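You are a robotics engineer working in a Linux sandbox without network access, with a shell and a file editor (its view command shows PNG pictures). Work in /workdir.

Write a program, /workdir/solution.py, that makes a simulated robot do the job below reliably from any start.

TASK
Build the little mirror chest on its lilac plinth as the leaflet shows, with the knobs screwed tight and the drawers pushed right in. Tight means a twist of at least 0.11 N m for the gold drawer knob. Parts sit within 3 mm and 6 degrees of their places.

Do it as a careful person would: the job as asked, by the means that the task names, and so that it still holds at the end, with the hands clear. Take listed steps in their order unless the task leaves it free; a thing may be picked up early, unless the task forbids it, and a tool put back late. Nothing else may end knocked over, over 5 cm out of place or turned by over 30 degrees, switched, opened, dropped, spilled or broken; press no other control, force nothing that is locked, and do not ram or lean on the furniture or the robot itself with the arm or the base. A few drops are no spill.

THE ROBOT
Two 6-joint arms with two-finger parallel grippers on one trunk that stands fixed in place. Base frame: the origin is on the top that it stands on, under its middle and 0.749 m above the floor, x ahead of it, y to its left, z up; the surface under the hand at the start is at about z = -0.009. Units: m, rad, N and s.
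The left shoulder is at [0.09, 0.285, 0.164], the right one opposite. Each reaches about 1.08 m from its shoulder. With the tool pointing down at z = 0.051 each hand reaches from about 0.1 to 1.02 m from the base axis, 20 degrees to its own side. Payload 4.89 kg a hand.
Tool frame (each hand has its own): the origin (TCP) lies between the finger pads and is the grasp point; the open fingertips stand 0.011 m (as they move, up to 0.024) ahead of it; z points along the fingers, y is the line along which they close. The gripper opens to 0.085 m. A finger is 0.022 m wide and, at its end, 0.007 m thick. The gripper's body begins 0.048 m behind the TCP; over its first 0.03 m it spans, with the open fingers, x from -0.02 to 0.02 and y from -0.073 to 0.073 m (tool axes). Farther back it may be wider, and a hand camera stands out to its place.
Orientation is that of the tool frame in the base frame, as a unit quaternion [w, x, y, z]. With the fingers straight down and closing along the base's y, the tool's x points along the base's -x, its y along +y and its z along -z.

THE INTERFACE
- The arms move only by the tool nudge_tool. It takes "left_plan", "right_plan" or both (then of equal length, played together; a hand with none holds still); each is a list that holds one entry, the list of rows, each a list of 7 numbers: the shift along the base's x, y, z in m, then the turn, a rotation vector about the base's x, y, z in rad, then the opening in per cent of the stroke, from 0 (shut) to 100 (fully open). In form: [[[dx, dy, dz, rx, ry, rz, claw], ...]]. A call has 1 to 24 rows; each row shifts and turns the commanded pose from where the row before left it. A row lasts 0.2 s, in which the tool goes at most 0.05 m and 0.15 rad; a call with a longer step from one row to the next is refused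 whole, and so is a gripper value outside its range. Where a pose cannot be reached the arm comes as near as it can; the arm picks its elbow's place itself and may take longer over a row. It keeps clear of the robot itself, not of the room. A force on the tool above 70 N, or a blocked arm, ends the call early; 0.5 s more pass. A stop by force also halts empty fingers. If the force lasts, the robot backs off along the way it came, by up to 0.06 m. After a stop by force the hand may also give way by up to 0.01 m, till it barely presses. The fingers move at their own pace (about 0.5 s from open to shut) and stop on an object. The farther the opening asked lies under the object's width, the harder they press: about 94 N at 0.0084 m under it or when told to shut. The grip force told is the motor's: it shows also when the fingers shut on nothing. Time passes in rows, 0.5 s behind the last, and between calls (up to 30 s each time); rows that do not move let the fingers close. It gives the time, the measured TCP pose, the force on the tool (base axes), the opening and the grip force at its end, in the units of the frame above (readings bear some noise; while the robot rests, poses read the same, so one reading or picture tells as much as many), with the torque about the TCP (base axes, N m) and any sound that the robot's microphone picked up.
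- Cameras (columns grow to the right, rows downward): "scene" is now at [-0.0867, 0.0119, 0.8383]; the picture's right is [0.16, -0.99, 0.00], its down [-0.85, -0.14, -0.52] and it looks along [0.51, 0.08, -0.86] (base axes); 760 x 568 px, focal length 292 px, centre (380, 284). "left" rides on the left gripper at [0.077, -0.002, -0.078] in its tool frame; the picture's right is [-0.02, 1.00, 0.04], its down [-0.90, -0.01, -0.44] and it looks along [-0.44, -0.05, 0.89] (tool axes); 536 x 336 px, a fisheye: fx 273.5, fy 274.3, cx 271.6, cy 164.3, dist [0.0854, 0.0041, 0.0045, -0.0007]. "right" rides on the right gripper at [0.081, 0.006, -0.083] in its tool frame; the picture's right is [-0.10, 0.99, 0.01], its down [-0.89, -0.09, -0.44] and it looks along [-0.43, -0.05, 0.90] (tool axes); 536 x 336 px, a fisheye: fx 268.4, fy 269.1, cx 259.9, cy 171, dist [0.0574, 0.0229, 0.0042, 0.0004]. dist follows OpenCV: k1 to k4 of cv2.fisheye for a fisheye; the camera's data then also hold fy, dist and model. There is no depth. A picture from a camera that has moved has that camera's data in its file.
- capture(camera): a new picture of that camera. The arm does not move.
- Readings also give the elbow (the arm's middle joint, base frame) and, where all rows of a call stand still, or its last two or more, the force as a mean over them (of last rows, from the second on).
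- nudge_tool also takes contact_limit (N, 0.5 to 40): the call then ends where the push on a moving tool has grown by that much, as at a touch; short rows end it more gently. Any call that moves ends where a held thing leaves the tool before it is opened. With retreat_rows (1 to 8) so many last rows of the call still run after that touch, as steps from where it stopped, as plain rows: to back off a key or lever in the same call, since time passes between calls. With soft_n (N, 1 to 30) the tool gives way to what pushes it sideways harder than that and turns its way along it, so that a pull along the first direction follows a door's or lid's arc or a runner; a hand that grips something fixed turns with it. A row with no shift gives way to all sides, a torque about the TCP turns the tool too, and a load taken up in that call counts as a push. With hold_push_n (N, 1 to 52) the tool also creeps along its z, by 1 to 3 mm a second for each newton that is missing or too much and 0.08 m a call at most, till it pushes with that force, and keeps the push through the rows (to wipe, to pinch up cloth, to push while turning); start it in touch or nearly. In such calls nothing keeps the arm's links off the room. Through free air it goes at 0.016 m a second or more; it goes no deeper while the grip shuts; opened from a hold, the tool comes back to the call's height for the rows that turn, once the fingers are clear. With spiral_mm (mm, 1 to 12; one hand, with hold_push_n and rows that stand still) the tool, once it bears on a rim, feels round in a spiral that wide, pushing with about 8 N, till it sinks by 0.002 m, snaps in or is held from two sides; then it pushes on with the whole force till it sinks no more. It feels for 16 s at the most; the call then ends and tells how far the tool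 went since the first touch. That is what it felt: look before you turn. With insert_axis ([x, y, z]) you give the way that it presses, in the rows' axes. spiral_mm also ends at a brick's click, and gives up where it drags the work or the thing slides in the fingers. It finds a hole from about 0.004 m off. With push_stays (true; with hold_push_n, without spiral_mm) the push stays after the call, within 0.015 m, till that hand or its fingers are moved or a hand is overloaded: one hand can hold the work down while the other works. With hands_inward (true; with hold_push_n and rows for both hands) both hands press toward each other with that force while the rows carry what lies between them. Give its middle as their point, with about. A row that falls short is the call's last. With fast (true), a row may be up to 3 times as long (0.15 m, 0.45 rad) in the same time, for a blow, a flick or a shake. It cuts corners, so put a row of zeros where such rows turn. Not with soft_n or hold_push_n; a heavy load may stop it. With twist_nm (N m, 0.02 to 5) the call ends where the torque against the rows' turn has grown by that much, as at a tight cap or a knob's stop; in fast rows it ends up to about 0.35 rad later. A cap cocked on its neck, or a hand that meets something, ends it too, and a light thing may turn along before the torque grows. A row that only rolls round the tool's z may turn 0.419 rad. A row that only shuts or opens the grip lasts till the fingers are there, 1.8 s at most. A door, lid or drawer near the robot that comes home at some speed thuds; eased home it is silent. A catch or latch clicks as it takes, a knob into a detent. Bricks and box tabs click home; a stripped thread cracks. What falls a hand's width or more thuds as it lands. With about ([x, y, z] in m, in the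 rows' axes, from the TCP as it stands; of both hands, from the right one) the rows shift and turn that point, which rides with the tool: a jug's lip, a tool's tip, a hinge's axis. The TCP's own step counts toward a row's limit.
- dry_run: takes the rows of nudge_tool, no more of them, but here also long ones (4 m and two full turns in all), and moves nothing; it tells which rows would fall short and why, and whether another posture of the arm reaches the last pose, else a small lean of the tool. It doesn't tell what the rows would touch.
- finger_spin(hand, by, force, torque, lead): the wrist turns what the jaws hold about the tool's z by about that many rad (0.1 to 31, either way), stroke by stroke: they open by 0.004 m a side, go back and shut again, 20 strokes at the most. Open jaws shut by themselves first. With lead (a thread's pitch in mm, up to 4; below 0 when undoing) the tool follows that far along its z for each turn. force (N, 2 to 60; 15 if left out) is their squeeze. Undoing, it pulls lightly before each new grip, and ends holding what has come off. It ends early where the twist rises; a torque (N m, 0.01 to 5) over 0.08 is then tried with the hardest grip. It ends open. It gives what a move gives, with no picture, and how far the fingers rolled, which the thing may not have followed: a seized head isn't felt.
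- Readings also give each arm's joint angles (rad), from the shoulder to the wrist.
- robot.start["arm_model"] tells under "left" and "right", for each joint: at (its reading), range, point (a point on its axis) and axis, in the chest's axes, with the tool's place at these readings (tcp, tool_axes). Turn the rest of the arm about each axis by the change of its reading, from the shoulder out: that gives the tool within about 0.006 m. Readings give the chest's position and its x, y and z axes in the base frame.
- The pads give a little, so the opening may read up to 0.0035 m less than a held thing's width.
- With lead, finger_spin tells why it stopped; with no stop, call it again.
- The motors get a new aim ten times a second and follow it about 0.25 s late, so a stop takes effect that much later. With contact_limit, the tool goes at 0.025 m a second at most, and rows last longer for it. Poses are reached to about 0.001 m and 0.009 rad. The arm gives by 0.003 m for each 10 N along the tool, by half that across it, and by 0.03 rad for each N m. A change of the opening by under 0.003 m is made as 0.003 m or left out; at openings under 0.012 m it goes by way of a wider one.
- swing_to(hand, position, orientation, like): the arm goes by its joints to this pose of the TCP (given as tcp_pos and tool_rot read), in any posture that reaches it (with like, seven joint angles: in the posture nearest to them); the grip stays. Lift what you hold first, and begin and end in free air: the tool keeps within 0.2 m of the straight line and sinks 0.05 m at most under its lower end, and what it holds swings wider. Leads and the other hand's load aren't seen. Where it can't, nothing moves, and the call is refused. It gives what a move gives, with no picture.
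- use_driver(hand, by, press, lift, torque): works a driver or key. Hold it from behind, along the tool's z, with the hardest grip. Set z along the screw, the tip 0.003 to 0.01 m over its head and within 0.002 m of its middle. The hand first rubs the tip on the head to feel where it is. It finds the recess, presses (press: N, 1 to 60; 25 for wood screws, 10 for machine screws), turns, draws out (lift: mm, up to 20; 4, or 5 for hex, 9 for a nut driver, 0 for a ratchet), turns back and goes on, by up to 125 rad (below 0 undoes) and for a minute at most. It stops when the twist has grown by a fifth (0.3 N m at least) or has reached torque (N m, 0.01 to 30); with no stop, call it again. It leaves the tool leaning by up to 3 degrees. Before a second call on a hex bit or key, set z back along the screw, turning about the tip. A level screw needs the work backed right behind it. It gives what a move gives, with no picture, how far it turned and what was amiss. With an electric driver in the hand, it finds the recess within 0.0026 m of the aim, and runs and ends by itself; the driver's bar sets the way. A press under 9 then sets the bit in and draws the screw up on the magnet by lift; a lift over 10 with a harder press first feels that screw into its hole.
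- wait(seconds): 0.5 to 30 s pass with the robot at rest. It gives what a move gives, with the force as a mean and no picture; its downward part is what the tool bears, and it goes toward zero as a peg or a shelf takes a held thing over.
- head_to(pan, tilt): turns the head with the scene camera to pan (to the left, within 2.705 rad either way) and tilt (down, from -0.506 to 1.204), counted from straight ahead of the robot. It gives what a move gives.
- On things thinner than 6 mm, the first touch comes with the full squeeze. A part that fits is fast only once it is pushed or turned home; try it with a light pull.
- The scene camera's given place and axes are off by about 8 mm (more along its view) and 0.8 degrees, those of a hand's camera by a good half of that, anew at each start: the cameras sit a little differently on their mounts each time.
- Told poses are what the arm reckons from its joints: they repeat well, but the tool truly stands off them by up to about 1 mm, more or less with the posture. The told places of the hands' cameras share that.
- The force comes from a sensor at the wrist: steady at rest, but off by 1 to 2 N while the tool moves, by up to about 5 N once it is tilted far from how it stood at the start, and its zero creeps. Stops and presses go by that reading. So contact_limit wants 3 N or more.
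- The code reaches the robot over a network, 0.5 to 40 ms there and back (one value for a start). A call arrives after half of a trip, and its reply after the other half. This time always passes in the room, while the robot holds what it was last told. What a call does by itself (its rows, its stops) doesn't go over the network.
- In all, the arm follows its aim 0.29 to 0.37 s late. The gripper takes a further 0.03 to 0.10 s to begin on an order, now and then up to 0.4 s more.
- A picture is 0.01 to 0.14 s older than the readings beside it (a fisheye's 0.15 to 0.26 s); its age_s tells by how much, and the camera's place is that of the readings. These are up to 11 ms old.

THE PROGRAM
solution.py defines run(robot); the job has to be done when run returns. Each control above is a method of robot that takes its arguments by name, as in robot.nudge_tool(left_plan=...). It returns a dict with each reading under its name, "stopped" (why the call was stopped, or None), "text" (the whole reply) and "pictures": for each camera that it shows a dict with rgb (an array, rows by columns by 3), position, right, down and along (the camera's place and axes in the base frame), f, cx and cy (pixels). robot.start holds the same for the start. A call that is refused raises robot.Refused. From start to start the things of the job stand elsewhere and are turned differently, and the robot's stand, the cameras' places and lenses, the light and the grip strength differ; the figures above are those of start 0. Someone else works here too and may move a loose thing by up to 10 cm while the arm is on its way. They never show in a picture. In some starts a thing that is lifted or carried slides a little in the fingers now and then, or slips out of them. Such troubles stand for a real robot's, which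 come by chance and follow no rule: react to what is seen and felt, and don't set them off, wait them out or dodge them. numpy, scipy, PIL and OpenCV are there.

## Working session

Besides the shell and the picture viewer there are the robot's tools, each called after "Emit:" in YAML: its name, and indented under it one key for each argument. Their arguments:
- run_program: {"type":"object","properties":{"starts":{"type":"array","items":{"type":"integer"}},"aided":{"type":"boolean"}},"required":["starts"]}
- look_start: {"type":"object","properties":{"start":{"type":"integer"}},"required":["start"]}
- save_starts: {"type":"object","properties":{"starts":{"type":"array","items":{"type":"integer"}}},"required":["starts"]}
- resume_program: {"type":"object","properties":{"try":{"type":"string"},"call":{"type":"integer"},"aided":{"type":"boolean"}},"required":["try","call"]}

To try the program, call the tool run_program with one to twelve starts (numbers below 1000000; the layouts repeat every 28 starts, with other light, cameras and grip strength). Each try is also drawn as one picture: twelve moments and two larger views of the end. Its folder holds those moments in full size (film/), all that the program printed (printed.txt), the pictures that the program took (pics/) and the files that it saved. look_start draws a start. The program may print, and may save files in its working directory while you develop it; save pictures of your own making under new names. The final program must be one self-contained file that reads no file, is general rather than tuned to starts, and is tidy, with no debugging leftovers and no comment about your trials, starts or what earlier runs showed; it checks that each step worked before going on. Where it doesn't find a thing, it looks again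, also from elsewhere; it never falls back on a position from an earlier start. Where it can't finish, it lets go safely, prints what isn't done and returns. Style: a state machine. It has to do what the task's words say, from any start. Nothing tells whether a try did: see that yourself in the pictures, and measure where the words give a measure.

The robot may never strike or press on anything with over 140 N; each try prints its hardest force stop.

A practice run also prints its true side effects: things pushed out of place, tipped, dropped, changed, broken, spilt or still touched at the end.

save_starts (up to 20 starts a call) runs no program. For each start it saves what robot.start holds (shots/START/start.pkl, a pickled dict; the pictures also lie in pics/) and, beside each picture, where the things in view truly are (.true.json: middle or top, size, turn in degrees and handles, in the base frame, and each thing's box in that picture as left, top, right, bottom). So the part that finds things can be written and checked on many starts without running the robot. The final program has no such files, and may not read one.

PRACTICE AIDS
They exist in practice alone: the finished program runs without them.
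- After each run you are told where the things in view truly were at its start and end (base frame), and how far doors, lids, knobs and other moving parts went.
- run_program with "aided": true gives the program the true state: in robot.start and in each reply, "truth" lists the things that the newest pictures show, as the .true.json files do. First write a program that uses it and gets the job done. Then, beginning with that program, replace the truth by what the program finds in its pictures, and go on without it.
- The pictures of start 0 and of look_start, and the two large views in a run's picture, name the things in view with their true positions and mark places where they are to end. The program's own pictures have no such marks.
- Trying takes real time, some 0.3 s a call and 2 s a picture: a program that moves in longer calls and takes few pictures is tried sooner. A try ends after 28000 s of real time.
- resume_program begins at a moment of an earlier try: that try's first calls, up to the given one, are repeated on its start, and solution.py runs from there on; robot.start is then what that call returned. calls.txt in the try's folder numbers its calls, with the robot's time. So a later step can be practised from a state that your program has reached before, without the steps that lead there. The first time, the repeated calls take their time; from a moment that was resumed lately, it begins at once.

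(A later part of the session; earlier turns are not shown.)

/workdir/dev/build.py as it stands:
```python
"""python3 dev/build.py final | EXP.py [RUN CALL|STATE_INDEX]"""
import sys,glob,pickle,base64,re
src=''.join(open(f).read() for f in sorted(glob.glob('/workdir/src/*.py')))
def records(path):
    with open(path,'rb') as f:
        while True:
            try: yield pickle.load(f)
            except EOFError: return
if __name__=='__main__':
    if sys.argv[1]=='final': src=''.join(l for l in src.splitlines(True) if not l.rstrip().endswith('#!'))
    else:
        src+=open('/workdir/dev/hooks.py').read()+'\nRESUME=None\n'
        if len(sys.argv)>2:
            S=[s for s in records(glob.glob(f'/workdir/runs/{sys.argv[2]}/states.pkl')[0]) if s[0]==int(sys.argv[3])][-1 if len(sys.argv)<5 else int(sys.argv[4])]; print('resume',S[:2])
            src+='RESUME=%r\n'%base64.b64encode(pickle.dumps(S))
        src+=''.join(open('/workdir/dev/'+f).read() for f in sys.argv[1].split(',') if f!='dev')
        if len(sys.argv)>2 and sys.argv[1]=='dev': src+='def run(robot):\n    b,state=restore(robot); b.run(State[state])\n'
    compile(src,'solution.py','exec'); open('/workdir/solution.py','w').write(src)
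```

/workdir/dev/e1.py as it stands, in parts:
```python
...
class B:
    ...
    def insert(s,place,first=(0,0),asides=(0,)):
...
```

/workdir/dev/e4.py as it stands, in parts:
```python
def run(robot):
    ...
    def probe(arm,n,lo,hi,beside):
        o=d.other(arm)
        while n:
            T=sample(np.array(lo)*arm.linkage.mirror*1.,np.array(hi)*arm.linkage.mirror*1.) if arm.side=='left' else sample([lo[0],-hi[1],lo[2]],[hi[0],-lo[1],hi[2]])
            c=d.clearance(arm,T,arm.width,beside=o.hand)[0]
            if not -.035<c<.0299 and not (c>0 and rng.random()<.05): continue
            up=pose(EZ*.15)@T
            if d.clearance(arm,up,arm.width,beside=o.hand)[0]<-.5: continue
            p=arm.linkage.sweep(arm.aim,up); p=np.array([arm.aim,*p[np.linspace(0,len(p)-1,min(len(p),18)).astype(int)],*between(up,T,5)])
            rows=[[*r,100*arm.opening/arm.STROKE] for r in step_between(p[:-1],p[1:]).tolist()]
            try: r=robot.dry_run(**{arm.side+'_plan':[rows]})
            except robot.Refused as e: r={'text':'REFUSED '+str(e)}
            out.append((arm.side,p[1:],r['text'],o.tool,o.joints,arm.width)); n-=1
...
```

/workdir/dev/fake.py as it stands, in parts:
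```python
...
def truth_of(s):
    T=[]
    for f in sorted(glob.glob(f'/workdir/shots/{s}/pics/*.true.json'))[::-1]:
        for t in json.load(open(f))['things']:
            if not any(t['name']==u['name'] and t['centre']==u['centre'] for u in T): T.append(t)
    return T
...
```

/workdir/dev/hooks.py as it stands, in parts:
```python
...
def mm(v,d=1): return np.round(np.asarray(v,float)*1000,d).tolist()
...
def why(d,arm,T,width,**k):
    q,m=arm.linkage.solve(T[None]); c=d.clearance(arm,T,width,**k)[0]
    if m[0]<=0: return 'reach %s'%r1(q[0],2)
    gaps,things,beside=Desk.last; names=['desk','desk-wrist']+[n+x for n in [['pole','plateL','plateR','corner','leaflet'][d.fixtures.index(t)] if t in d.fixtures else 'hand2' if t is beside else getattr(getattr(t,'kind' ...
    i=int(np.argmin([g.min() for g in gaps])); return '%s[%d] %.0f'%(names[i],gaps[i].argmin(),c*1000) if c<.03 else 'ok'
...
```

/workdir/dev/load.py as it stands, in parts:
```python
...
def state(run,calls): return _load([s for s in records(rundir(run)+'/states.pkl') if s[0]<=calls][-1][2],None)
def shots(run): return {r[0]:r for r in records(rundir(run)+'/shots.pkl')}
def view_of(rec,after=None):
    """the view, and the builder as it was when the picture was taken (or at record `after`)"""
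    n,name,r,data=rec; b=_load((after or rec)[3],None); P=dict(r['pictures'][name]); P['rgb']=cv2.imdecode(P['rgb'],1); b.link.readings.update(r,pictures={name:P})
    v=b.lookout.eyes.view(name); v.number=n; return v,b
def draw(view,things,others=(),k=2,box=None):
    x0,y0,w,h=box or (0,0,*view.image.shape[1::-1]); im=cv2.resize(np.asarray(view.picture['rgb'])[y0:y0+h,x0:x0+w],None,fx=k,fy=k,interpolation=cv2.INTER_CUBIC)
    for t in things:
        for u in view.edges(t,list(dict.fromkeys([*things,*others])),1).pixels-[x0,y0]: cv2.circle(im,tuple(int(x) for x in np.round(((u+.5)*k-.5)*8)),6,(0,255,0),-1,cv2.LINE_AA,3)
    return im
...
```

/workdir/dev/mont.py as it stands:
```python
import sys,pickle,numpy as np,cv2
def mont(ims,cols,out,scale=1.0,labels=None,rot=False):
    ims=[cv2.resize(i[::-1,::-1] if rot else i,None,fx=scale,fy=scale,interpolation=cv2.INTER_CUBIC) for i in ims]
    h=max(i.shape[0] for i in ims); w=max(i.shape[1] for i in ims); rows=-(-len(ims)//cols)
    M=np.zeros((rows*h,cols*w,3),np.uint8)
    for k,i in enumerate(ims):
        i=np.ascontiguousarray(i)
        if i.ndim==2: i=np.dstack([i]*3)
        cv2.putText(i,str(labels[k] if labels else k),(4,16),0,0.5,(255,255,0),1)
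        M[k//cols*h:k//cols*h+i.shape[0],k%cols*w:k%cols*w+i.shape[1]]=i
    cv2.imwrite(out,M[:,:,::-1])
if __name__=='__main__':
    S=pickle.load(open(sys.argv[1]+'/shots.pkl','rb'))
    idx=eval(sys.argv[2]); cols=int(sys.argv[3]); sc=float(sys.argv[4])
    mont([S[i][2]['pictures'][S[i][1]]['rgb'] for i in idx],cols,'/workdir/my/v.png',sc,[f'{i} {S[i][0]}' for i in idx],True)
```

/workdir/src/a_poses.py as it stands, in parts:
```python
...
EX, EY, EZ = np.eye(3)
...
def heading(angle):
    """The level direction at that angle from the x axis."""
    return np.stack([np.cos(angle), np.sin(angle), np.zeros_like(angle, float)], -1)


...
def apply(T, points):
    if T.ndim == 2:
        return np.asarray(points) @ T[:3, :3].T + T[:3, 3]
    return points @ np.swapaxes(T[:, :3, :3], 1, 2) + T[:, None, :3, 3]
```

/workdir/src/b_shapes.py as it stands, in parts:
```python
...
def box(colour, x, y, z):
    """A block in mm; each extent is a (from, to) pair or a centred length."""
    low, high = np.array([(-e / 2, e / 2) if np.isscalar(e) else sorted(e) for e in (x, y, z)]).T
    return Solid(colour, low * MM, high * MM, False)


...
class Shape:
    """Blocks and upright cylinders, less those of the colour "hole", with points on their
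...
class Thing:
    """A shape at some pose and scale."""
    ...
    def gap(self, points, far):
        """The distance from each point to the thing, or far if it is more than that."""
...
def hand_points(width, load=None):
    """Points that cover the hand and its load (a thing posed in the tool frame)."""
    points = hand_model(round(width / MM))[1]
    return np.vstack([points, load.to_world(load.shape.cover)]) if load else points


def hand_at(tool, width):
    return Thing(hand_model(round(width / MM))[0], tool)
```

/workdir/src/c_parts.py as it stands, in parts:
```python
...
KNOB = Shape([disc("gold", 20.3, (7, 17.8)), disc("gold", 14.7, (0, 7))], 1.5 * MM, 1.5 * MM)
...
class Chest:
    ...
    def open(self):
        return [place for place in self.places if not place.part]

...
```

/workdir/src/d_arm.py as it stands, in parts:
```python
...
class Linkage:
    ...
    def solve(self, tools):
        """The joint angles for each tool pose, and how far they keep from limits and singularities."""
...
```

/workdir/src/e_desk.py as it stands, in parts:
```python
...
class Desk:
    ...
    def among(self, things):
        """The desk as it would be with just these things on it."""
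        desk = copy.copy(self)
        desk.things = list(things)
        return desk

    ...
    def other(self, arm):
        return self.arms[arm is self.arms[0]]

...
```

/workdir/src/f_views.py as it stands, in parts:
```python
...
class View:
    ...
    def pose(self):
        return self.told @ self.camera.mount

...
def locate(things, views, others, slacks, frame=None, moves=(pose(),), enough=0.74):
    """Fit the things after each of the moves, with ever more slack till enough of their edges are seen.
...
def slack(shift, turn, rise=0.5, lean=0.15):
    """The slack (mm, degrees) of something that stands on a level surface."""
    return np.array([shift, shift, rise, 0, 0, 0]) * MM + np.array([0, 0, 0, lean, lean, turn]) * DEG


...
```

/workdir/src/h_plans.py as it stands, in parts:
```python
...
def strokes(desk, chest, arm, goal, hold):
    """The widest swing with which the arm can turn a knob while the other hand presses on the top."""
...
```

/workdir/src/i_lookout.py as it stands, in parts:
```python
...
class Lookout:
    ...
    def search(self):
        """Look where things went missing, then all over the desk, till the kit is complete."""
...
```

```bash
cd /workdir && sed -i 's/T=sample(np.array(lo)\*arm.linkage.mirror\*1.,np.array(hi)\*arm.linkage.mirror\*1.)/T=sample(lo,hi)/' dev/e4.py && python3 dev/build.py e4.py && cat dev/fake.py dev/fakes.sh
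```

```text
"""Kinematic stand-in for the robot: python3 dev/fake.py START..."""
import os; os.environ['OMP_NUM_THREADS']='1'
import pickle,json,sys,glob,runpy,os,numpy as np
from scipy.spatial.transform import Rotation
def truth_of(s):
    T=[]
    for f in sorted(glob.glob(f'/workdir/shots/{s}/pics/*.true.json'))[::-1]:
        for t in json.load(open(f))['things']:
            if not any(t['name']==u['name'] and t['centre']==u['centre'] for u in T): T.append(t)
    return T
class Fake:
    class Refused(Exception): pass
    def __init__(s,start,G):
        s.start=pickle.load(open(f'/workdir/shots/{start}/start.pkl','rb')); s.start['truth']=truth_of(start); s.r=dict(s.start); s.G=G; s.calls=0; s.pics=0
        s.L={h:G['Linkage'](s.start['arm_model'][h],s.start['chest position']) for h in('left','right')}
    def out(s): s.calls+=1; return {k:v for k,v in s.r.items() if k not in('pictures','arm_model')}
    def nudge_tool(s,**k):
        for h in s.L:
            for row in k.get(h+'_plan',[[]])[0]:
                assert len(k[h+'_plan'][0])<=24 and np.linalg.norm(row[:3])<=.05 and np.linalg.norm(row[3:6])<=.15,row
                s.r[h+'_tcp_pos']=np.array(s.r[h+'_tcp_pos'])+row[:3]; R=Rotation.from_rotvec(row[3:6])*Rotation.from_quat(np.roll(s.r[h+'_tool_rot'],-1)); s.r[h+'_tool_rot']=np.roll(R.as_quat(),1)
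                q,m=s.L[h].solve(s.G['pose'](s.r[h+'_tcp_pos'],R.as_matrix())[None]); q=np.insert(q[0],2,0)
                assert m[0]>-.05 and np.abs(q-s.r[h+'_joint angles']).max()<.8,(m,q)
                s.r[h+'_joint angles']=q; s.r[h+'_grip_width']=max(row[6]*.000853,min(s.floor(h),s.r[h+'_grip_width'])); s.r[h+'_wrist_force']=[0,0,k.get('hold_push_n',0)]; s.r['time']+=.2
        s.r['time']+=.5; return s.out()
    def wait(s,seconds): s.r['time']+=seconds; return s.out()
    def head_to(s,**k): return s.out()
    def capture(s,camera): s.pics+=1; return dict(pictures={camera:s.start['pictures'][camera]},stopped=None)
def stubs(G,f,start):
    from types import SimpleNamespace as N
    g=N(**G); T=truth_of(start); t=[t for t in T if 'plinth' in t['name']][0]; sc=t['size'][0]/.21
    things=[g.Thing(g.PLINTH,g.true_pose(t),sc)]+[g.Part(g.KINDS[n],g.true_pose(t),sc) for t in T for k,n in g.TRUE.items() if k in t['name']]
    by={p.kind.name:p for p in things[1:]}; lw=by['long wall']; side=np.sign(lw.to_own(by['short wall'].middle)[1]); W,P=g.RACKS
    things+=[g.Thing(W,lw.at(0,side*54.7,-5)@g.turned(g.EZ*np.pi*(side<0)),sc),g.Thing(P,by['pane'].at(0,0,-5),sc)]
    rng=np.random.default_rng(int(start))
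    while sum(t.shape is g.KNOB for t in things)<3:
        k=g.Part(g.KINDS['knob'],g.pose((rng.uniform(.2,.42),rng.uniform(-.3,0),things[0].pose[2,3])),sc)
        if not g.overlaps(k,things,-.035): things.append(k)
    def sightings(models,views,desk,*a):
        for t in things:
            if t.shape is models[0].shape and not g.overlaps(t,[o for o in desk.things if o.shape is t.shape],0): yield [t.placed(t.pose)]
    G.update(sightings=sightings,fit=lambda *a,**k:np.ones(50),edge_support=lambda *a:np.ones(50),colour_share=lambda *a:1.,calibrate=lambda p,v:setattr(p,'pose',things[0].pose) or np.zeros(len(v)),likely_spots=lambda *a:[things[0].pose],best_views=lambda t,v,*a:v[:1],seen_share=lambda *a:1.)
    room=G['find_room']; e=g.Eyes(g.Link(f),[g.Arm(g.Link(f),s) for s in g.SIDES]); v=e.view('scene'); G['find_room']=lambda view,h:room(v,h)
    def floor(h):
        j=G['_S']['b'].job
        return j.span if j and j.arm.side==h and G['_S'].get('state') in('FETCH','DELIVER','RECOVER') else 0
    f.floor=floor; n=[0]
    def wrench(s): n[0]+=1; return np.r_[0,n[0]*2.,n[0]*2.,0,0,.3*(s.arm.opening<s.arm.span)]
    g.Screwing.wrench=wrench; g.Eyes.look=G['_look']
if __name__=='__main__':
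    import time,traceback
    for st in sys.argv[1:]:
        d=f'/workdir/runs/fake{st}'; os.system(f'rm -rf {d}; mkdir -p {d}'); os.chdir(d); G={}; exec(compile(open('/workdir/solution.py').read(),'/workdir/solution.py','exec'),G); t0=time.time()
        f=Fake(st,G)
        try: stubs(G,f,st); G['run'](f)
        except Exception: print(traceback.format_exc(-3))
        print('start',st,'t',round(f.r['time']),'calls',f.calls,'pics',f.pics,'cpu',round(time.time()-t0))
#!/bin/bash
# run the stand-in on several starts, two at a time
cd /workdir; python3 dev/build.py dev
echo "$@" | tr ' ' '\n' | xargs -P2 -I{} sh -c 'python3 dev/fake.py {} > /tmp/f{}.txt 2>&1'
for s in "$@"; do echo "$(tail -1 /tmp/f$s.txt) | $(grep -h ' plan ' runs/fake$s/log.txt | awk '$4=="Handling"{printf "%s ",$5} $4=="Dragging"{printf "DRAG "}') | $(head -n -1 /tmp/f$s.txt | uniq -c | cut -c7-62 | tr '\n' ';')"; done
```

Emit:
run_program:
  starts: [0]
  aided: true

```text
start 0: the program ran to its end; ended at 69 s after 498 calls; force stops 0; side effects: none; picture: runs/028_start0/film.png
truly, at the start (base frame, m): lilac chest plinth middle [0.258, 0.113, -0.002], turned 67.0 degrees; short chest wall middle [0.248, 0.5, 0.022], turned 66.0 degrees; short chest wall middle [0.226, 0.452, 0.022], turned -113.0 degrees; short chest wall middle [0.205, 0.405, 0.022], turned 66.0 degrees; short chest wall middle [0.184, 0.358, 0.022], turned 66.0 degrees; long chest wall middle [0.285, 0.398, 0.022], turned 66.0 degrees; lilac chest top middle [0.541, 0.437, 0.003], turned 49.0 degrees; floral chest drawer middle [0.357, 0.052, 0.028], turned 7.0 degrees; floral chest drawer middle [0.313, -0.065, 0.028], turned -107.0 degrees; floral chest drawer middle [0.331, -0.268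, 0.028], turned -63.0 degrees; grooved mirror post middle [0.424, -0.052, 0.037], turned 98.0 degrees; grooved mirror post middle [0.427, -0.236, 0.037], turned -169.0 degrees; acrylic mirror pane middle [0.425, -0.144, 0.028], turned -90.0 degrees; lilac heart rail middle [0.449, 0.058, 0.01], turned -104.0 degrees; gold drawer knob middle [0.228, -0.066, -0.001], turned -146.0 degrees; gold drawer knob middle [0.326, -0.137, -0.001], turned -77.0 degrees
truly, at the end (base frame, m): lilac chest plinth middle [0.258, 0.113, -0.002], turned 67.0 degrees; short chest wall middle [0.248, 0.5, 0.022], turned 66.0 degrees; short chest wall middle [0.226, 0.452, 0.022], turned -113.0 degrees; short chest wall middle [0.205, 0.405, 0.022], turned 66.0 degrees; short chest wall middle [0.184, 0.358, 0.022], turned 66.0 degrees; long chest wall middle [0.285, 0.398, 0.022], turned 66.0 degrees; lilac chest top middle [0.541, 0.437, 0.003], turned 49.0 degrees; floral chest drawer middle [0.357, 0.052, 0.028], turned 7.0 degrees; floral chest drawer middle [0.313, -0.065, 0.028], turned -107.0 degrees; floral chest drawer middle [0.331, -0.268, 0.028], turned -63.0 degrees; grooved mirror post middle [0.424, -0.052, 0.037], turned 98.0 degrees; grooved mirror post middle [0.427, -0.236, 0.037], turned -169.0 degrees; acrylic mirror pane middle [0.425, -0.144, 0.028], turned -90.0 degrees; lilac heart rail middle [0.449, 0.058, 0.01], turned -104.0 degrees; gold drawer knob middle [0.228, -0.066, -0.001], turned -146.0 degrees; gold drawer knob middle [0.326, -0.137, -0.001], turned -77.0 degrees
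```

```bash
cd /workdir && python3 - <<'E'
import pickle,re,collections
D=pickle.load(open('runs/028_start0/dry.pkl','rb')); print(len(D))
c=collections.Counter(re.sub(r'[-0-9.]+','N',d[2])[:260] for d in D)
for k,v in c.most_common(8): print(v,k)
print([d[2][:600] for d in D if 'other arm' in d[2]][:2])
E
```

```text
480
346 every row is in reach
7 left hand would fall short: row N, N, N, N, N, N, N, N (row N: the arm would meet the other arm; short by N m and N rad; another posture of the arm reaches the last pose)
6 right hand would fall short: row N (row N: the arm would meet the other arm; short by N m and N rad; no clear posture reaches the last pose from here; it does with the tool turned by [N, N, N] rad about the base axes)
5 left hand would fall short: row N, N (row N: the arm would meet the robot's body; short by N m and N rad; no clear posture reaches the last pose from here; it does with the tool turned by [N, N, N] rad about the base axes)
5 left hand would fall short: row N, N, N, N, N, N (row N: the arm would meet the other arm; short by N m and N rad; another posture of the arm reaches the last pose)
4 left hand would fall short: row N, N, N (row N: the arm would meet the robot's body; short by N m and N rad; no clear posture reaches the last pose from here; it does with the tool turned by [N, N, N] rad about the base axes)
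4 right hand would fall short: row N, N (row N: the arm would meet the robot's body; short by N m and N rad; no clear posture reaches the last pose from here)
4 left hand would fall short: row N, N, N, N, N, N, N, N, N, N (row N: the arm would meet the other arm; short by N m and N rad; another posture of the arm reaches the last pose)
['left hand would fall short: row 20 (row 20: the arm would meet the other arm; short by 0.026 m and 0.0 rad; no clear posture reaches the last pose from here; it does with the tool turned by [0.017, 0.209, 0.157] rad about the base axes)', 'left hand would fall short: row 21, 22, 23 (row 21: the arm would meet the other arm; short by 0.033 m and 0.0 rad; another posture of the arm reaches the last pose)']
```

```bash
cd /workdir && cat > dev/t_dry.py <<'E'
from load import *
import re
D=pickle.load(open('runs/028_start0/dry.pkl','rb')); b=state('028_start0',0); d=b.desk; d.height=-1; A={a.side:a for a in d.arms}
def caps(L,T,w):
    q=L.solve(T[None])[0]; pan,lift,bend,pitch,yaw,roll=q[0]; out,ac=heading(pan),heading(pan+np.pi/2)
    u=np.sin(lift)*out+np.cos(lift)*EZ; e=L.upper*u; f=np.sin(lift+bend)*out+np.cos(lift+bend)*EZ; n=e+L.lower*f
    link=np.cos(lift+bend-pitch)*out-np.sin(lift+bend-pitch)*EZ; z=np.cos(yaw)*ac+np.sin(yaw)*np.cross(ac,link); k=n+L.offset*ac; c=k+L.wrist*link
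    C=[('sh',-.1*EZ,.02*EZ,.06),('ua0',.038*ac,.158*ac,.06),('ua',.138*ac,.138*ac+.4*u,.05),('fa0',e+.027*ac,e+.147*ac,.055),('fa',e+.007*ac+.01*f,e+.007*ac+.39*f,.038),('w1',n-.013*ac,n+.127*ac,.04),('w2a',k-.01*link,k+.11*link,.04),('w2b',c-.02*z,c+.06*z,.04),('w3',c+.06*z,c+.14*z,.04)]
    return [(nm,(a+np.linspace(0,1,25)[:,None]*(e_-a))*L.mirror+L.base,r) for nm,a,e_,r in C]+[('hand',apply(T,hand_points(w)[::2]),0)]
def true_gap(arm,T,oT,w):
    C=caps(arm.linkage,T,w); O=caps(d.other(arm).linkage,oT,w); g=lambda a,c:(spatial.distance.cdist(a[1],c[1]).min()-a[2]-c[2],a[0]+'-'+c[0])
    own=min([g(C[i],C[j]) for i in range(5) for j in range(5,10) if i<3 or j>7]+[(d.fixtures[0].gap(c[1],1.).min()-c[2],c[0]+'-pole') for c in C])
    return own,min(g(a,c) for a in C for c in O)
if __name__=='__main__':
  B=[];OK=[]
  for side,p,text,oT,oq,w in D:
    arm=A[side]; m=re.search(r"\(row (\d+): (.*?); short by ([0-9.]+) m and ([0-9.]+)",text); k=int(m[1])-1 if m else len(p)
    if m and k>=len(p)-5 and 'meet' in m[2]:
        s=min(1,float(m[3])/.03); T=pose(EZ*.03*s)@p[k]; own,oth=true_gap(arm,T,oT,w); t=oth if 'other' in m[2] else own
        B.append((m[2][-4:],t[1],round(t[0]*1000),why(d,arm,T,w,beside=hand_at(oT,w)),round(s,1)))
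    elif not m: own,oth=true_gap(arm,p[-1],oT,w); OK+=[('body',own[1],round(own[0]*1000)),(' arm',oth[1],round(oth[0]*1000))]
  for key,g in itertools.groupby(sorted(B),lambda x:x[:2]): print(key,' '.join('%d(%s|%s)'%x[2:] for x in g))
  print('OK:'); print('; '.join('%s %s %s'%(*key,[x[2] for x in g][:4]) for key,g in itertools.groupby(sorted(x for x in OK if x[2]<60),lambda x:x[:2])))
E
python3 dev/t_dry.py
```

```text
(' arm', 'hand-ua0') 19(pole-arm[20] -11|0.2)
(' arm', 'hand-w1') 19(hand-other[93] 0|0.4)
(' arm', 'hand-w2a') 3(hand-other[50] -13|0.7)
(' arm', 'hand-w2b') -8(hand-other[13] -10|0.7) -4(hand-other[1] -5|0.8) -2(hand-other[92] -20|0.2) 0(hand-other[60] -9|0.9) 6(hand-other[62] -10|0.8) 6(hand-other[71] -10|0.9)
(' arm', 'hand-w3') -6(hand-other[71] -28|0.7) -4(hand-other[92] -23|0.3)
(' arm', 'w2a-fa') 41(arm-other[25] 6|1)
(' arm', 'w2a-ua') 45(pole-arm[20] -20|1)
(' arm', 'w2a-ua0') 27(arm-other[27] 3|0.9)
(' arm', 'w2a-w1') 34(arm-other[25] 1|0.3)
(' arm', 'w2a-w2a') 12(arm-other[25] -29|0.6)
(' arm', 'w3-hand') -19(hand2-arm[25] -34|0.8) -14(hand2-arm[25] -31|0.3) -9(hand2-arm[26] -23|0.6) 0(hand2-arm[20] -13|0.5)
('body', 'fa0-pole') -18(pole-arm[7] -22|0.2) -9(pole-arm[7] -12|0.3) -6(pole-arm[7] -9|0.2)
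('body', 'hand-pole') -29(pole[0] -29|0.2) -27(pole[0] -28|0.9) -25(pole-arm[21] -30|0.8) -21(pole[0] -23|0.8) -20(pole[0] -24|1) -15(pole[0] -15|0.7) -9(arm-other[27] -13|0.1) -8(pole[0] -8|0.9) -8(pole[0] -8|0.9) -5(pole-arm[22] -13|1) -4(pole-arm[21] -17|0.3) -3(pole[0] -3|0.3) -2(arm-other[27] -20|0.8) 2(pole[0] 2|0.8)
('body', 'sh-hand') 12(hand-self[60] 4|0.9) 18(hand-self[60] 9|0.8) 27(hand-self[57] 12|0.1)
('body', 'sh-w1') 38(wrist-self[2] 15|0.3) 38(wrist-self[2] 16|0.3) 40(wrist-self[2] 15|0.3)
('body', 'ua-w2a') 43(wrist-self[2] 13|0.4)
('body', 'ua0-hand') 2(hand-self[92] -7|0.6) 3(hand-self[92] -7|0.7) 12(hand-self[60] -8|0.1) 18(hand-self[30] 9|1) 18(hand-self[40] 2|0.8) 19(hand-self[40] 4|0.8) 20(hand-self[14] 9|0.7) 24(hand-self[60] 11|0.3) 25(hand-self[60] 8|0.5)
('body', 'ua0-w2a') 40(wrist-self[2] 11|0.2)
('body', 'w2a-pole') -19(pole-arm[21] -27|0.1) -15(pole-arm[20] -26|0.5) -12(pole-arm[21] -24|0.9) -6(pole-arm[24] -17|0.3)
('body', 'w2b-pole') -7(pole-arm[22] -18|0.2)
OK:
 arm fa0-w2b [39, 44];  arm hand-hand [1, 1, 2, 2];  arm hand-ua [43];  arm hand-ua0 [13, 14, 17, 23];  arm hand-w2a [31];  arm hand-w2b [5, 10, 47];  arm hand-w3 [-29, -20, -18, -16];  arm ua-w2b [48];  arm w1-hand [31];  arm w2a-hand [7, 18, 25, 25];  arm w2a-ua [42, 45];  arm w2a-w1 [32];  arm w2a-w2a [-6, 4, 16, 31];  arm w2a-w2b [6, 26, 32, 59];  arm w2a-w3 [51];  arm w2b-hand [-7, 20, 31, 43];  arm w2b-ua [51];  arm w2b-ua0 [35];  arm w2b-w2b [50];  arm w3-hand [-27, -24, -24, -21];  arm w3-w2b [21, 47]; body fa-hand [32, 37, 40, 41]; body fa-w3 [56, 59]; body fa0-pole [-19, -15, -1, 7]; body hand-pole [-19, -17, -16, -15]; body sh-hand [13, 40, 48, 48]; body sh-w1 [36, 45, 47, 48]; body ua-w2a [43, 44, 52]; body ua0-hand [24, 26, 29, 30]; body w2a-pole [-18, -11, -2, -2];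 body w2b-pole [-12, -4, 1, 7]
```

```bash
cd /workdir
python3 - <<'E'
import sys; sys.path.insert(0,'/workdir/dev')
from ed import sub
print(open('dev/ed.py').read())
from t_dry import *
b=state('025_start6',793); a=b.desk.arms[1]; d=b.desk
import t_dry; t_dry.d=d
print(true_gap(a,a.tool,d.arms[0].tool,.02), why(d,a,b.job.strokes.pressing,0,beside=d.arms[0].hand), why(d.among([]),a,b.job.strokes.pressing,0,beside=d.arms[0].hand))
S=shots('025_start8'); ns=[n for n in sorted(S) if 50<n<=86]; print(ns); print(open('runs/025_start8/log.txt').read()[:1800])
mont([cv2.imdecode(S[i][2]['pictures'][S[i][1]]['rgb'],1) for i in ns[-12:]],4,'my/v.png',.7,ns[-12:],True)
E
```

```text
import re
def sub(f,a,b,n=1):
    p='/workdir/'+(f if '/' in f else 'src/'+f); s=open(p).read(); assert s.count(a)>=1 and (n is None or s.count(a)==n),(f,a,s.count(a)); open(p,'w').write(s.replace(a,b))

((0.0959799938106965, 'fa-w3'), (0.029560540422397842, 'w2a-fa')) arm-other[25] -9 arm-other[25] -9
[51, 54, 57, 60, 64, 67, 70, 73, 76, 80, 83, 86]
    0 #0 == SURVEY
   12 #8 plinth? [290.0, 29.0, 10.0] [0.98, 0.98, 0.56]
   69 #51 cal [0.16, 0.12, 0.12, 0.09, 0.14, 0.14, 0.13, 0.19, 0.14, 0.1, 0.14, 0.12, 0.13, 0.11, 0.17] 0.94 [292.7, 32.5, -3.5]
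   69 #51 == SEARCH
  108 #83   chest 0.93 [-0.4, 0.1, -0.1, 0.0, 0.0, 0.1]
  108 #83 racks [(0.27, [436.0, 261.0]), (0.26, [429.0, 314.0]), (0.32, [351.0, -309.0])]
  108 #83 racks [(0.62, [398.0, -298.0]), (0.41, [250.0, 340.0]), (0.31, [420.0, 306.0])]
  108 #83  in rack pane 0.64
  108 #83  in rack post 0.78
  108 #83  in rack post 0.62
  108 #83 found top [(0.85, [442.0, 288.0])]
  108 #83 found long wall [(0.75, [252.0, 330.0])]
  108 #83 found short wall [(0.68, [197.0, 427.0]), (0.57, [157.0, 274.0])]
  108 #83 found drawer [(0.74, [276.0, -309.0]), (0.67, [325.0, -229.0]), (0.59, [344.0, -132.0]), (0.27, [-17.0, 238.0]), (0.26, [-25.0, 155.0])]
  108 #83 found rail [(0.91, [443.0, -49.0])]
  108 #83 found knob [(0.58, [170.0, -138.0]), (0.54, [127.0, -181.0]), (0.64, [126.0, 2.0]), (0.34, [385.0, -169.0])]
  129 #86  close 0.53
  129 #86 site [-77.1, -1.5, -0.0, -0.0, 0.0, 91.0] 8.53 []
  129 #86 TROUBLE not found: short wall
  129 #86 == RECOVER
  129 #86 == CHOOSE
  129 #86 == SEARCH
  182 #118   chest 0.96 [-0.0, 0.1, -0.1, 0.0, 0.0, -0.0]
  182 #118 racks [(0.25, [173.0, -632.0]), (0.25, [-106.0, 172.0]), (0.21, [247.0, -641.0])]
  182 #118 found short wall []
  182 #118 site [-77.1, -1.6, -0.0, -0.0, 0.0, 91.0] 8.53 []
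  182 #118 TROUBLE not found: short wall
  182 #118 == RECOVER
  182 #118 == CHOOSE
  182 #118 plan Seating long wall right 3.43 tilt 0.0
  182 #118 == FETCH
  209 #122   part long wall 0.87 237 0.87 [-1.6, -1.2, 0.0, -0.1, -0.0, -0.2]
  219 #128   grip 6.7 6.6 [0.0, 0.0, 0.0]
  220 #129 == DELIVER
  228 #133   chest 0.97 [0.6, 0.1, -0.0, -0
```

View /workdir/my/v.png

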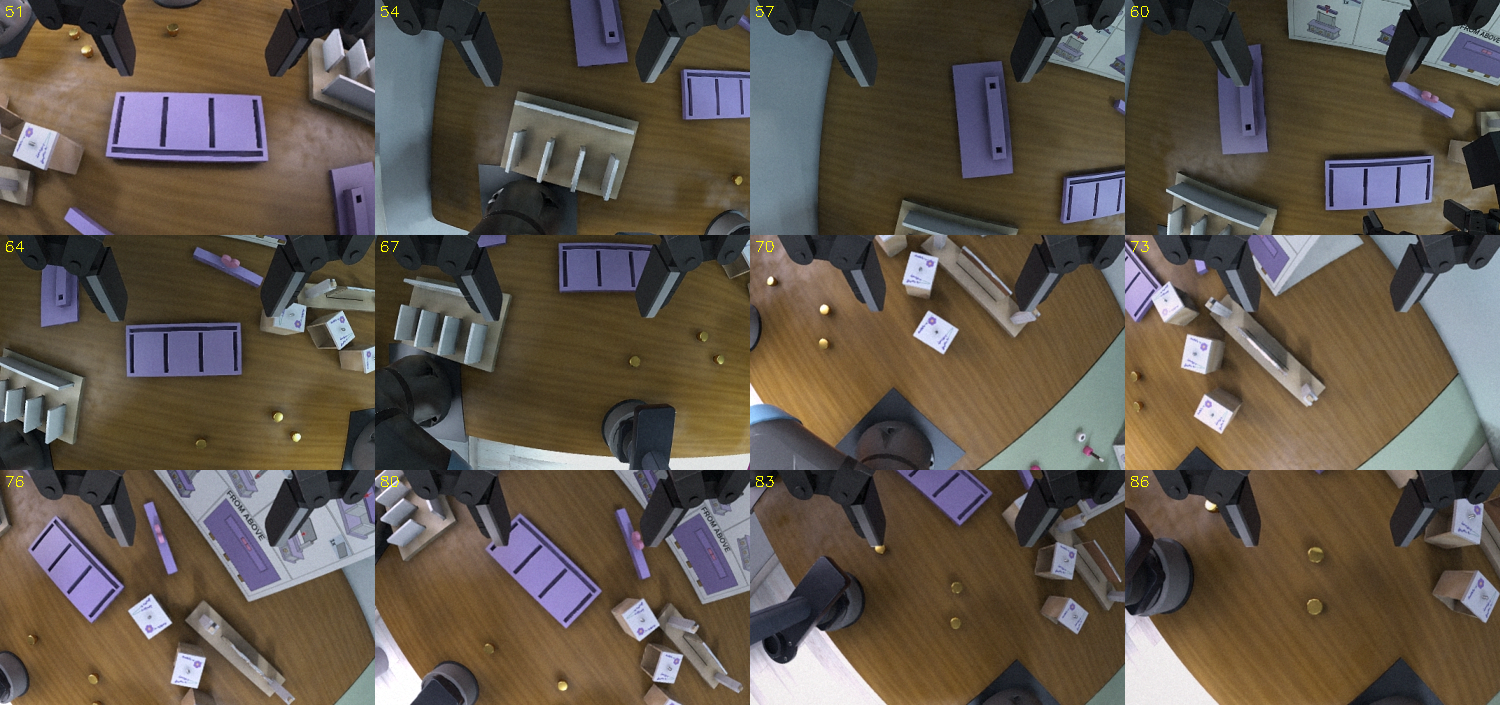

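```bash
cd /workdir && python3 - <<'E'
import sys; sys.path.insert(0,'/workdir/dev')
from load import *
ims=[];L=[]
for run,n0 in(('025_start2',205),('025_start5',421)):
    S=shots(run); ns=[n for n in sorted(S) if n>n0]; ns=[ns[0],ns[1],ns[2 if n0<300 else 9]]; L+=ns
    ims+=[cv2.imdecode(S[i][2]['pictures'][S[i][1]]['rgb'],1) for i in ns]
mont(ims,3,'my/v.png',.9,L,True)
E
grep -B6 "#205 TROUBLE" runs/025_start2/log.txt | cut -c1-200;  grep -B6 "#421 TROUBLE" runs/025_start5/log.txt | cut -c1-200
```

```text
  304 #194 plan Seating short wall right 4.02 tilt 0.0
  304 #194 == FETCH
  312 #198   part short wall 0.93 150 0.93 [0.1, -0.7, -0.0, 0.0, 0.1, -0.1]
  320 #203   grip 6.5 6.5 [0.0, 0.0, 0.2]
  321 #204 == DELIVER
  324 #205    said: heard: thud | stopped in row 12 (right hand): the held thing left the tool; the commanded pose is now the measured one
  324 #205 TROUBLE the short wall slipped out of the fingers
  678 #411 plan Sliding drawer left 4.43 tilt 35.0
  678 #411 == FETCH
  683 #414   part drawer 0.8 329 0.77 [-0.4, -1.1, 0.3, -0.1, 0.0, 0.2]
  692 #419   grip 50.0 49.7 [1.2, 0.4, 1.4]
  693 #420 == DELIVER
  695 #421    said: heard: thud | stopped in row 9 (left hand): the held thing left the tool; the commanded pose is now the measured one
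  695 #421 TROUBLE the drawer slipped out of the fingers
```

View /workdir/my/v.png

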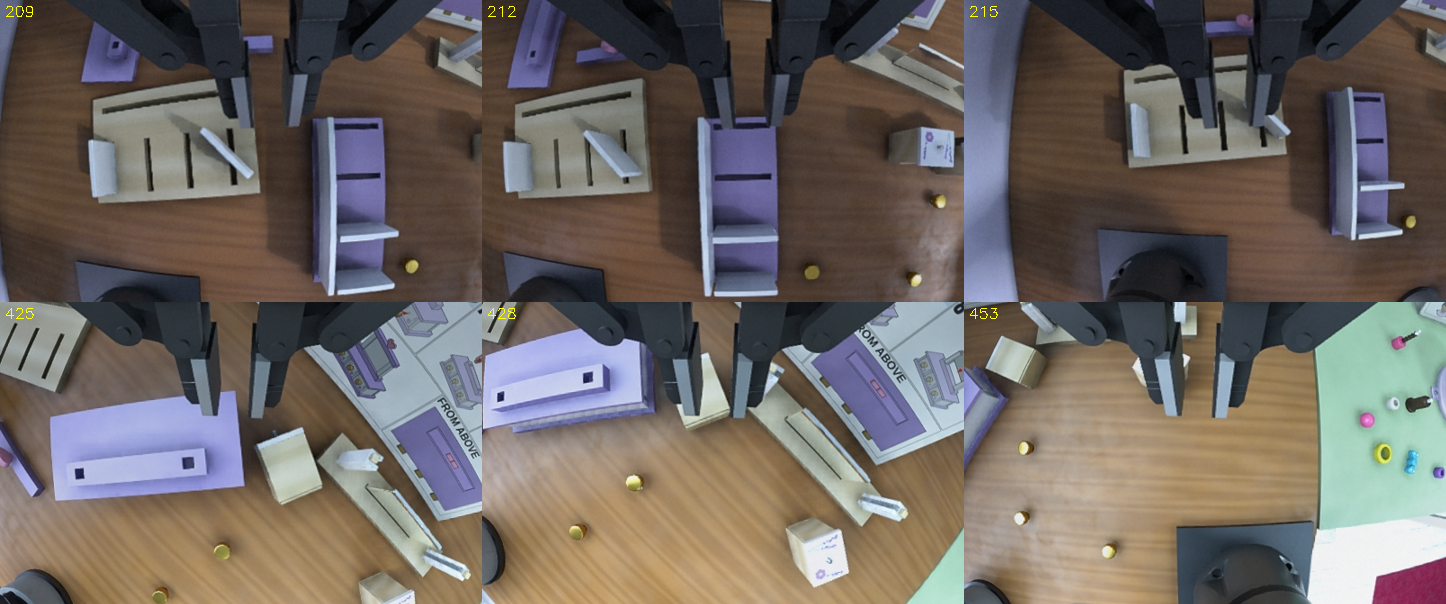

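```bash
cd /workdir && python3 - <<'E'
import sys; sys.path.insert(0,'/workdir/dev')
from load import *
for s,t in((6,6),(7,7),(41,13),(12,12),(5,5)):
    print(s,'true',[(x['name'].split()[-1],mm(x['centre'][:2],0)) for x in truth_of(t) if 'knob' in x['name'] or 'floral' in x['name']])
    os.system(f"grep -E 'found (knob|drawer)|  close|forget' runs/025_start{s}/log.txt | head -9 | cut -c1-210")
E
```

```text
  107 #82 found drawer [(0.69, [350.0, -302.0]), (0.76, [314.0, -83.0]), (0.65, [170.0, -152.0])]
  107 #82 found knob [(0.6, [147.0, -228.0]), (0.44, [210.0, 45.0]), (0.59, [311.0, -181.0]), (0.26, [45.0, 618.0])]
  124 #85  close 0.44
  156 #115 found knob [(0.43, [210.0, 45.0]), (0.58, [147.0, -228.0]), (0.77, [311.0, -180.0])]
 1184 #721 forget knob [157.0, -221.0, 1.0]
 1189 #727 found knob []
 1225 #759 found knob [(0.46, [210.0, 45.0]), (0.71, [311.0, -181.0])]
 1233 #762 forget knob [310.0, -181.0, 1.0]
 1241 #770 found knob [(0.29, [211.0, 45.0]), (0.54, [310.0, -183.0])]
  105 #82 found drawer [(0.57, [246.0, -166.0]), (0.64, [276.0, -239.0]), (0.74, [304.0, -120.0]), (0.27, [45.0, 300.0]), (0.3, [22.0, 300.0]), (0.27, [-32.0, 131.0])]
  105 #82 found knob [(0.54, [216.0, -222.0]), (0.64, [253.0, -93.0]), (0.51, [279.0, -314.0]), (0.31, [603.0, 131.0]), (0.31, [571.0, 132.0])]
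  120 #85  close 0.58
  123 #88  close 0.43
  127 #91  close 0.22
  129 #94  close 0.17
  180 #124 found knob [(0.73, [216.0, -223.0]), (0.69, [253.0, -93.0]), (0.53, [279.0, -313.0]), (0.35, [510.0, 418.0])]
 1292 #806 forget knob [217.0, -223.0, 4.0]
 1298 #812 found knob [(0.69, [278.0, -314.0]), (0.55, [288.0, -294.0]), (0.31, [293.0, -275.0])]
  111 #82 found drawer [(0.71, [339.0, -146.0]), (0.62, [266.0, -384.0]), (0.67, [320.0, -242.0])]
  111 #82 found knob [(0.53, [223.0, -49.0]), (0.42, [181.0, -240.0]), (0.51, [134.0, -310.0])]
  127 #85  close 0.53
  130 #88  close 0.44
  132 #91  close 0.45
  165 #121 found knob [(0.76, [223.0, -49.0]), (0.49, [181.0, -240.0]), (0.56, [134.0, -310.0])]
 1582 #903 forget knob [223.0, -49.0, 7.0]
 1595 #912 found knob []
 1629 #943 found knob [(0.59, [134.0, -310.0])]
  110 #83 found drawer [(0.55, [252.0, -82.0]), (0.65, [148.0, -213.0]), (0.32, [193.0, -344.0]), (0.3, [454.0, 610.0])]
  122 #86  close 0.87
  126 #89  close 0.36
  126 #89 found knob [(0.6, [340.0, -157.0]), (0.42, [310.0, -234.0]), (0.59, [239.0, -148.0]), (0.27, [563.0, 214.0])]
  131 #92  close 0.39
  190 #123 found drawer [(0.31, [191.0, -343.0]), (0.28, [410.0, 614.0])]
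  194 #126  close 0.38
  194 #126 found knob [(0.58, [340.0, -156.0]), (0.48, [311.0, -233.0]), (0.6, [239.0, -148.0])]
  198 #129  close 0.55
  107 #82 found drawer [(0.79, [354.0, -309.0]), (0.8, [343.0, -131.0]), (0.36, [337.0, -211.0]), (0.31, [338.0, -202.0]), (0.27, [16.0, -306.0]), (0.3, [339.0, -170.0])]
  121 #85  close 0.28
  123 #88  close 0.41
  123 #88 found knob [(0.77, [128.0, -234.0]), (0.65, [264.0, -115.0]), (0.74, [169.0, -103.0])]
  181 #118 found drawer [(0.37, [337.0, -211.0]), (0.32, [338.0, -201.0]), (0.26, [12.0, -305.0])]
  185 #121  close 0.33
  187 #124  close 0.41
  607 #368 found drawer [(0.76, [333.0, -206.0])]
  695 #421 forget drawer [355.0, -122.0, 184.0]
6 true [('drawer', [314.0, -83.0]), ('drawer', [170.0, -152.0]), ('drawer', [351.0, -302.0]), ('knob', [211.0, 46.0]), ('knob', [147.0, -227.0])]
7 true [('drawer', [304.0, -120.0]), ('drawer', [246.0, -166.0]), ('drawer', [276.0, -239.0]), ('knob', [253.0, -93.0]), ('knob', [216.0, -223.0])]
41 true [('drawer', [340.0, -146.0]), ('drawer', [320.0, -242.0]), ('drawer', [267.0, -383.0]), ('knob', [224.0, -48.0]), ('knob', [181.0, -240.0])]
12 true [('drawer', [251.0, -82.0]), ('drawer', [147.0, -213.0]), ('drawer', [189.0, -351.0]), ('knob', [340.0, -157.0]), ('knob', [238.0, -148.0])]
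5 true [('drawer', [343.0, -130.0]), ('drawer', [333.0, -206.0]), ('drawer', [354.0, -309.0]), ('knob', [264.0, -115.0]), ('knob', [167.0, -103.0])]
```

```bash
cd /workdir && python3 - <<'E'
import sys; sys.path.insert(0,'/workdir/dev')
from load import *
ims=[];L=[]
for run,ns in(('025_start6',(721,762)),('025_start7',(806,815,857,886)),('025_start41',(903,)),('025_start12',(89,)),('025_start5',(88,))):
    S=shots(run); L+=ns
    for n in ns:
        v,b=view_of(S[n]); ims.append(draw(v,[t for t in b.lookout.loose if t.shape is KNOB and n>100],(),1))
mont(ims,3,'my/v.png',.95,L,True)
E
grep -h "part knob" runs/025_start{6,7,41}/log.txt | cut -c1-100
```

```text
  762 #487   part knob 0.69 82 0.68 [0.3, 0.8, -0.0, -0.0, -0.0, 0.0]
 1184 #721   part knob 0.13 86 0.13 [5.0, 10.3, -0.0, -0.0, 0.0, -0.0]
 1233 #762   part knob 0.6 66 0.19 [0.9, -0.4, -0.0, 0.0, 0.0, 0.0]
 1256 #777   part knob 0.58 78 0.57 [0.3, -0.7, 0.0, 0.0, 0.0, 0.0]
  690 #452   part knob 0.72 77 0.7 [1.0, -1.2, 0.1, -0.0, 0.0, -0.0]
  709 #465   part knob 0.84 78 0.81 [-0.3, -0.5, 0.0, -0.0, 0.0, -0.0]
  812 #528   part knob 0.55 89 0.54 [0.7, 0.5, -0.1, -0.0, -0.0, 0.0]
 1292 #806   part knob 0.08 89 0.08 [0.9, 0.6, -0.1, -0.0, 0.0, -0.0]
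 1302 #815   part knob 0.39 89 0.29 [-1.0, 1.3, -0.0, -0.0, -0.0, 0.0]
 1312 #824   part knob 0.52 64 0.5 [-0.1, 0.6, -0.0, 0.0, -0.0, -0.0]
 1333 #833   part knob 0.8 56 0.79 [1.0, -2.4, 0.1, 0.0, 0.0, 0.0]
 1349 #840   part knob 0.62 65 0.58 [-0.2, 0.6, -0.0, -0.0, -0.0, -0.0]
 1369 #854   part knob 0.69 77 0.67 [0.0, 0.2, -0.0, 0.0, -0.0, 0.0]
 1377 #857   part knob 0.2 77 0.2 [1.7, -2.4, 0.1, 0.0, 0.0, 0.0]
 1401 #868   part knob 0.68 77 0.66 [0.4, -0.2, -0.0, -0.0, 0.0, 0.0]
 1421 #882   part knob 0.64 77 0.63 [0.4, -0.3, -0.0, 0.0, 0.0, 0.0]
 1433 #886   part knob 0.45 89 0.33 [-1.3, 0.8, -0.0, -0.0, 0.0, -0.0]
 1450 #896   part knob 0.84 77 0.8 [1.9, -0.8, -0.0, -0.0, 0.0, 0.0]
 1472 #907   part knob 0.08 77 0.08 [6.1, 1.4, -0.0, 0.0, 0.0, -0.0]
 1490 #917   part knob 0.6 58 0.43 [-0.0, -0.8, 0.0, 0.0, 0.0, -0.0]
 1510 #931   part knob 0.73 85 0.72 [0.3, 0.3, -0.0, -0.0, -0.0, -0.0]
 1522 #935   part knob 0.42 89 0.29 [-0.9, 0.7, -0.0, -0.0, -0.0, -0.0]
  762 #498   part knob 0.53 88 0.53 [0.5, 1.5, -0.1, 0.0, -0.0, 0.0]
 1172 #704   part knob 0.55 81 0.54 [0.6, 0.6, -0.1, 0.0, -0.0, -0.0]
 1582 #903   part knob 0.05 89 0.04 [0.1, -0.1, 0.0, -0.0, 0.0, 0.0]
 1638 #947   part knob 0.59 87 0.58 [-0.1, 0.6, -0.0, -0.0, -0.0, -0.0]
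```

View /workdir/my/v.png

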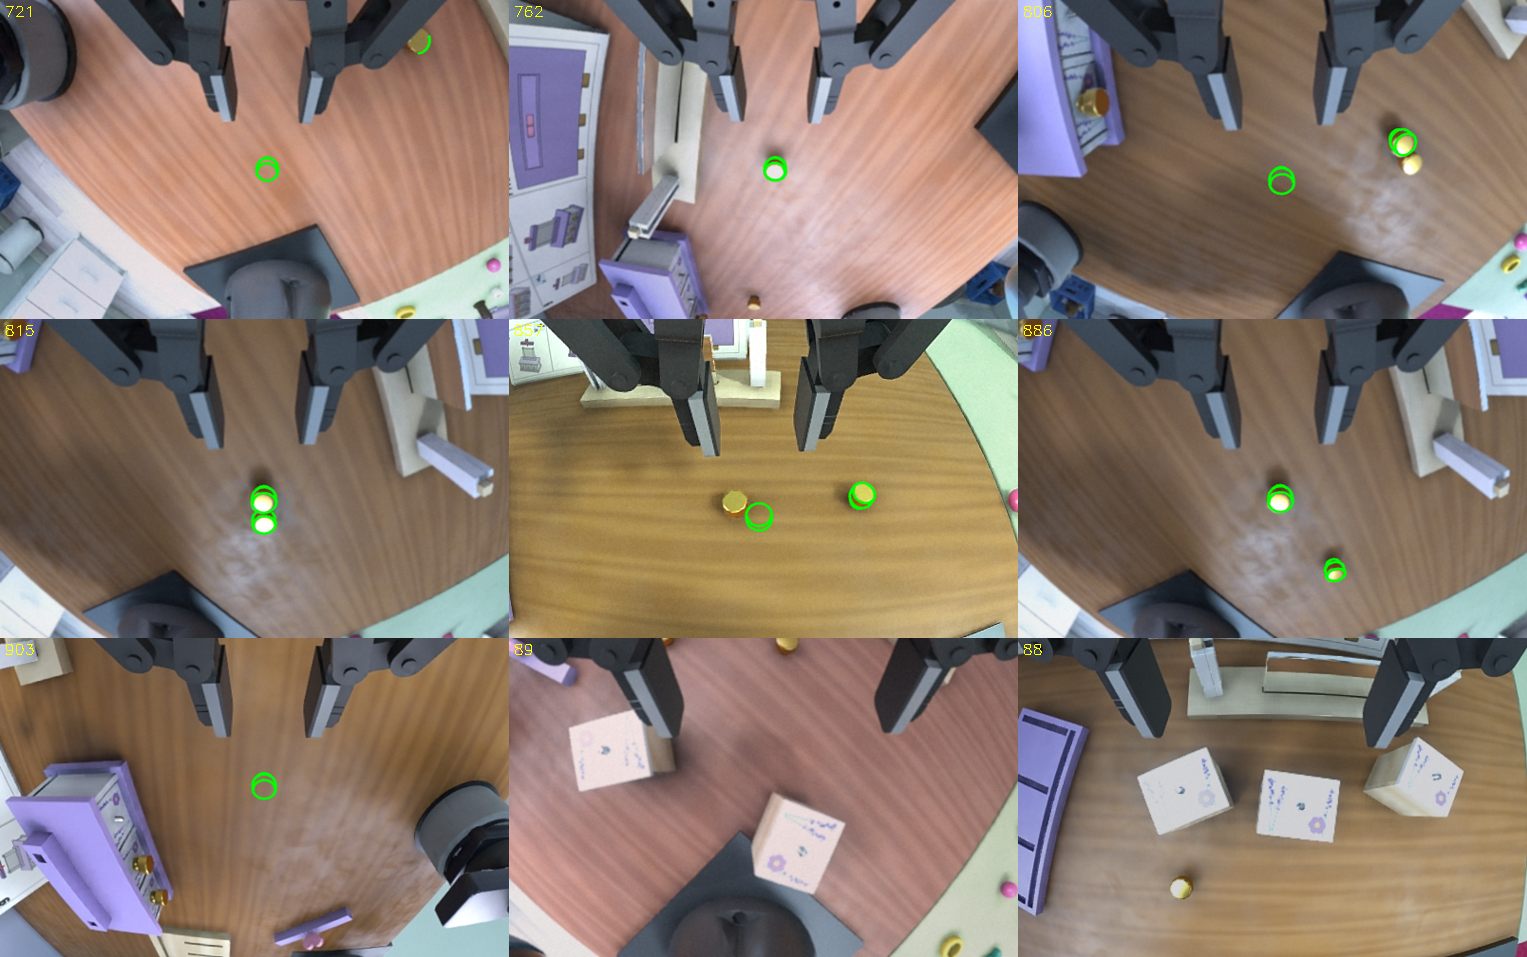

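```bash
cd /workdir && python3 - <<'E'
import sys; sys.path.insert(0,'/workdir/dev')
from load import *
for run in('025_start2','025_start5','025_start12','025_start7'):
    S=shots(run); ns=[n for n in sorted(S) if 52<n<84]; b=state(run,100); V=[view_of(S[n])[0] for n in ns]
    for a in b.desk.arms:
      R=[]
      for size in (170,180,190,200):
        t=Thing(Shape([box('grey',size,size,(-4,0))]),pose(a.linkage.base*[1,1,0])); s=locate([t],V,b.desk.things,[slack(2,1,12)]); R.append((round(s,2),size,mm(t.pose[:3,3])))
      print(run,mm(b.desk.height),max(R))
E
```

```text
025_start2 -5.2 (0.54, 200, [60.0, 419.8, 3.8])
025_start2 -5.2 (0.65, 200, [58.9, -422.5, 0.3])
025_start5 -10.0 (0.64, 190, [65.1, 418.5, 2.5])
025_start5 -10.0 (0.59, 190, [65.5, -418.2, -10.0])
025_start12 -6.0 (0.52, 200, [58.9, 424.1, -0.9])
025_start12 -6.0 (0.49, 190, [62.2, -418.4, -6.0])
025_start7 -4.4 (0.6, 200, [60.6, 421.8, 1.3])
025_start7 -4.4 (0.55, 200, [59.0, -421.6, -1.7])
```

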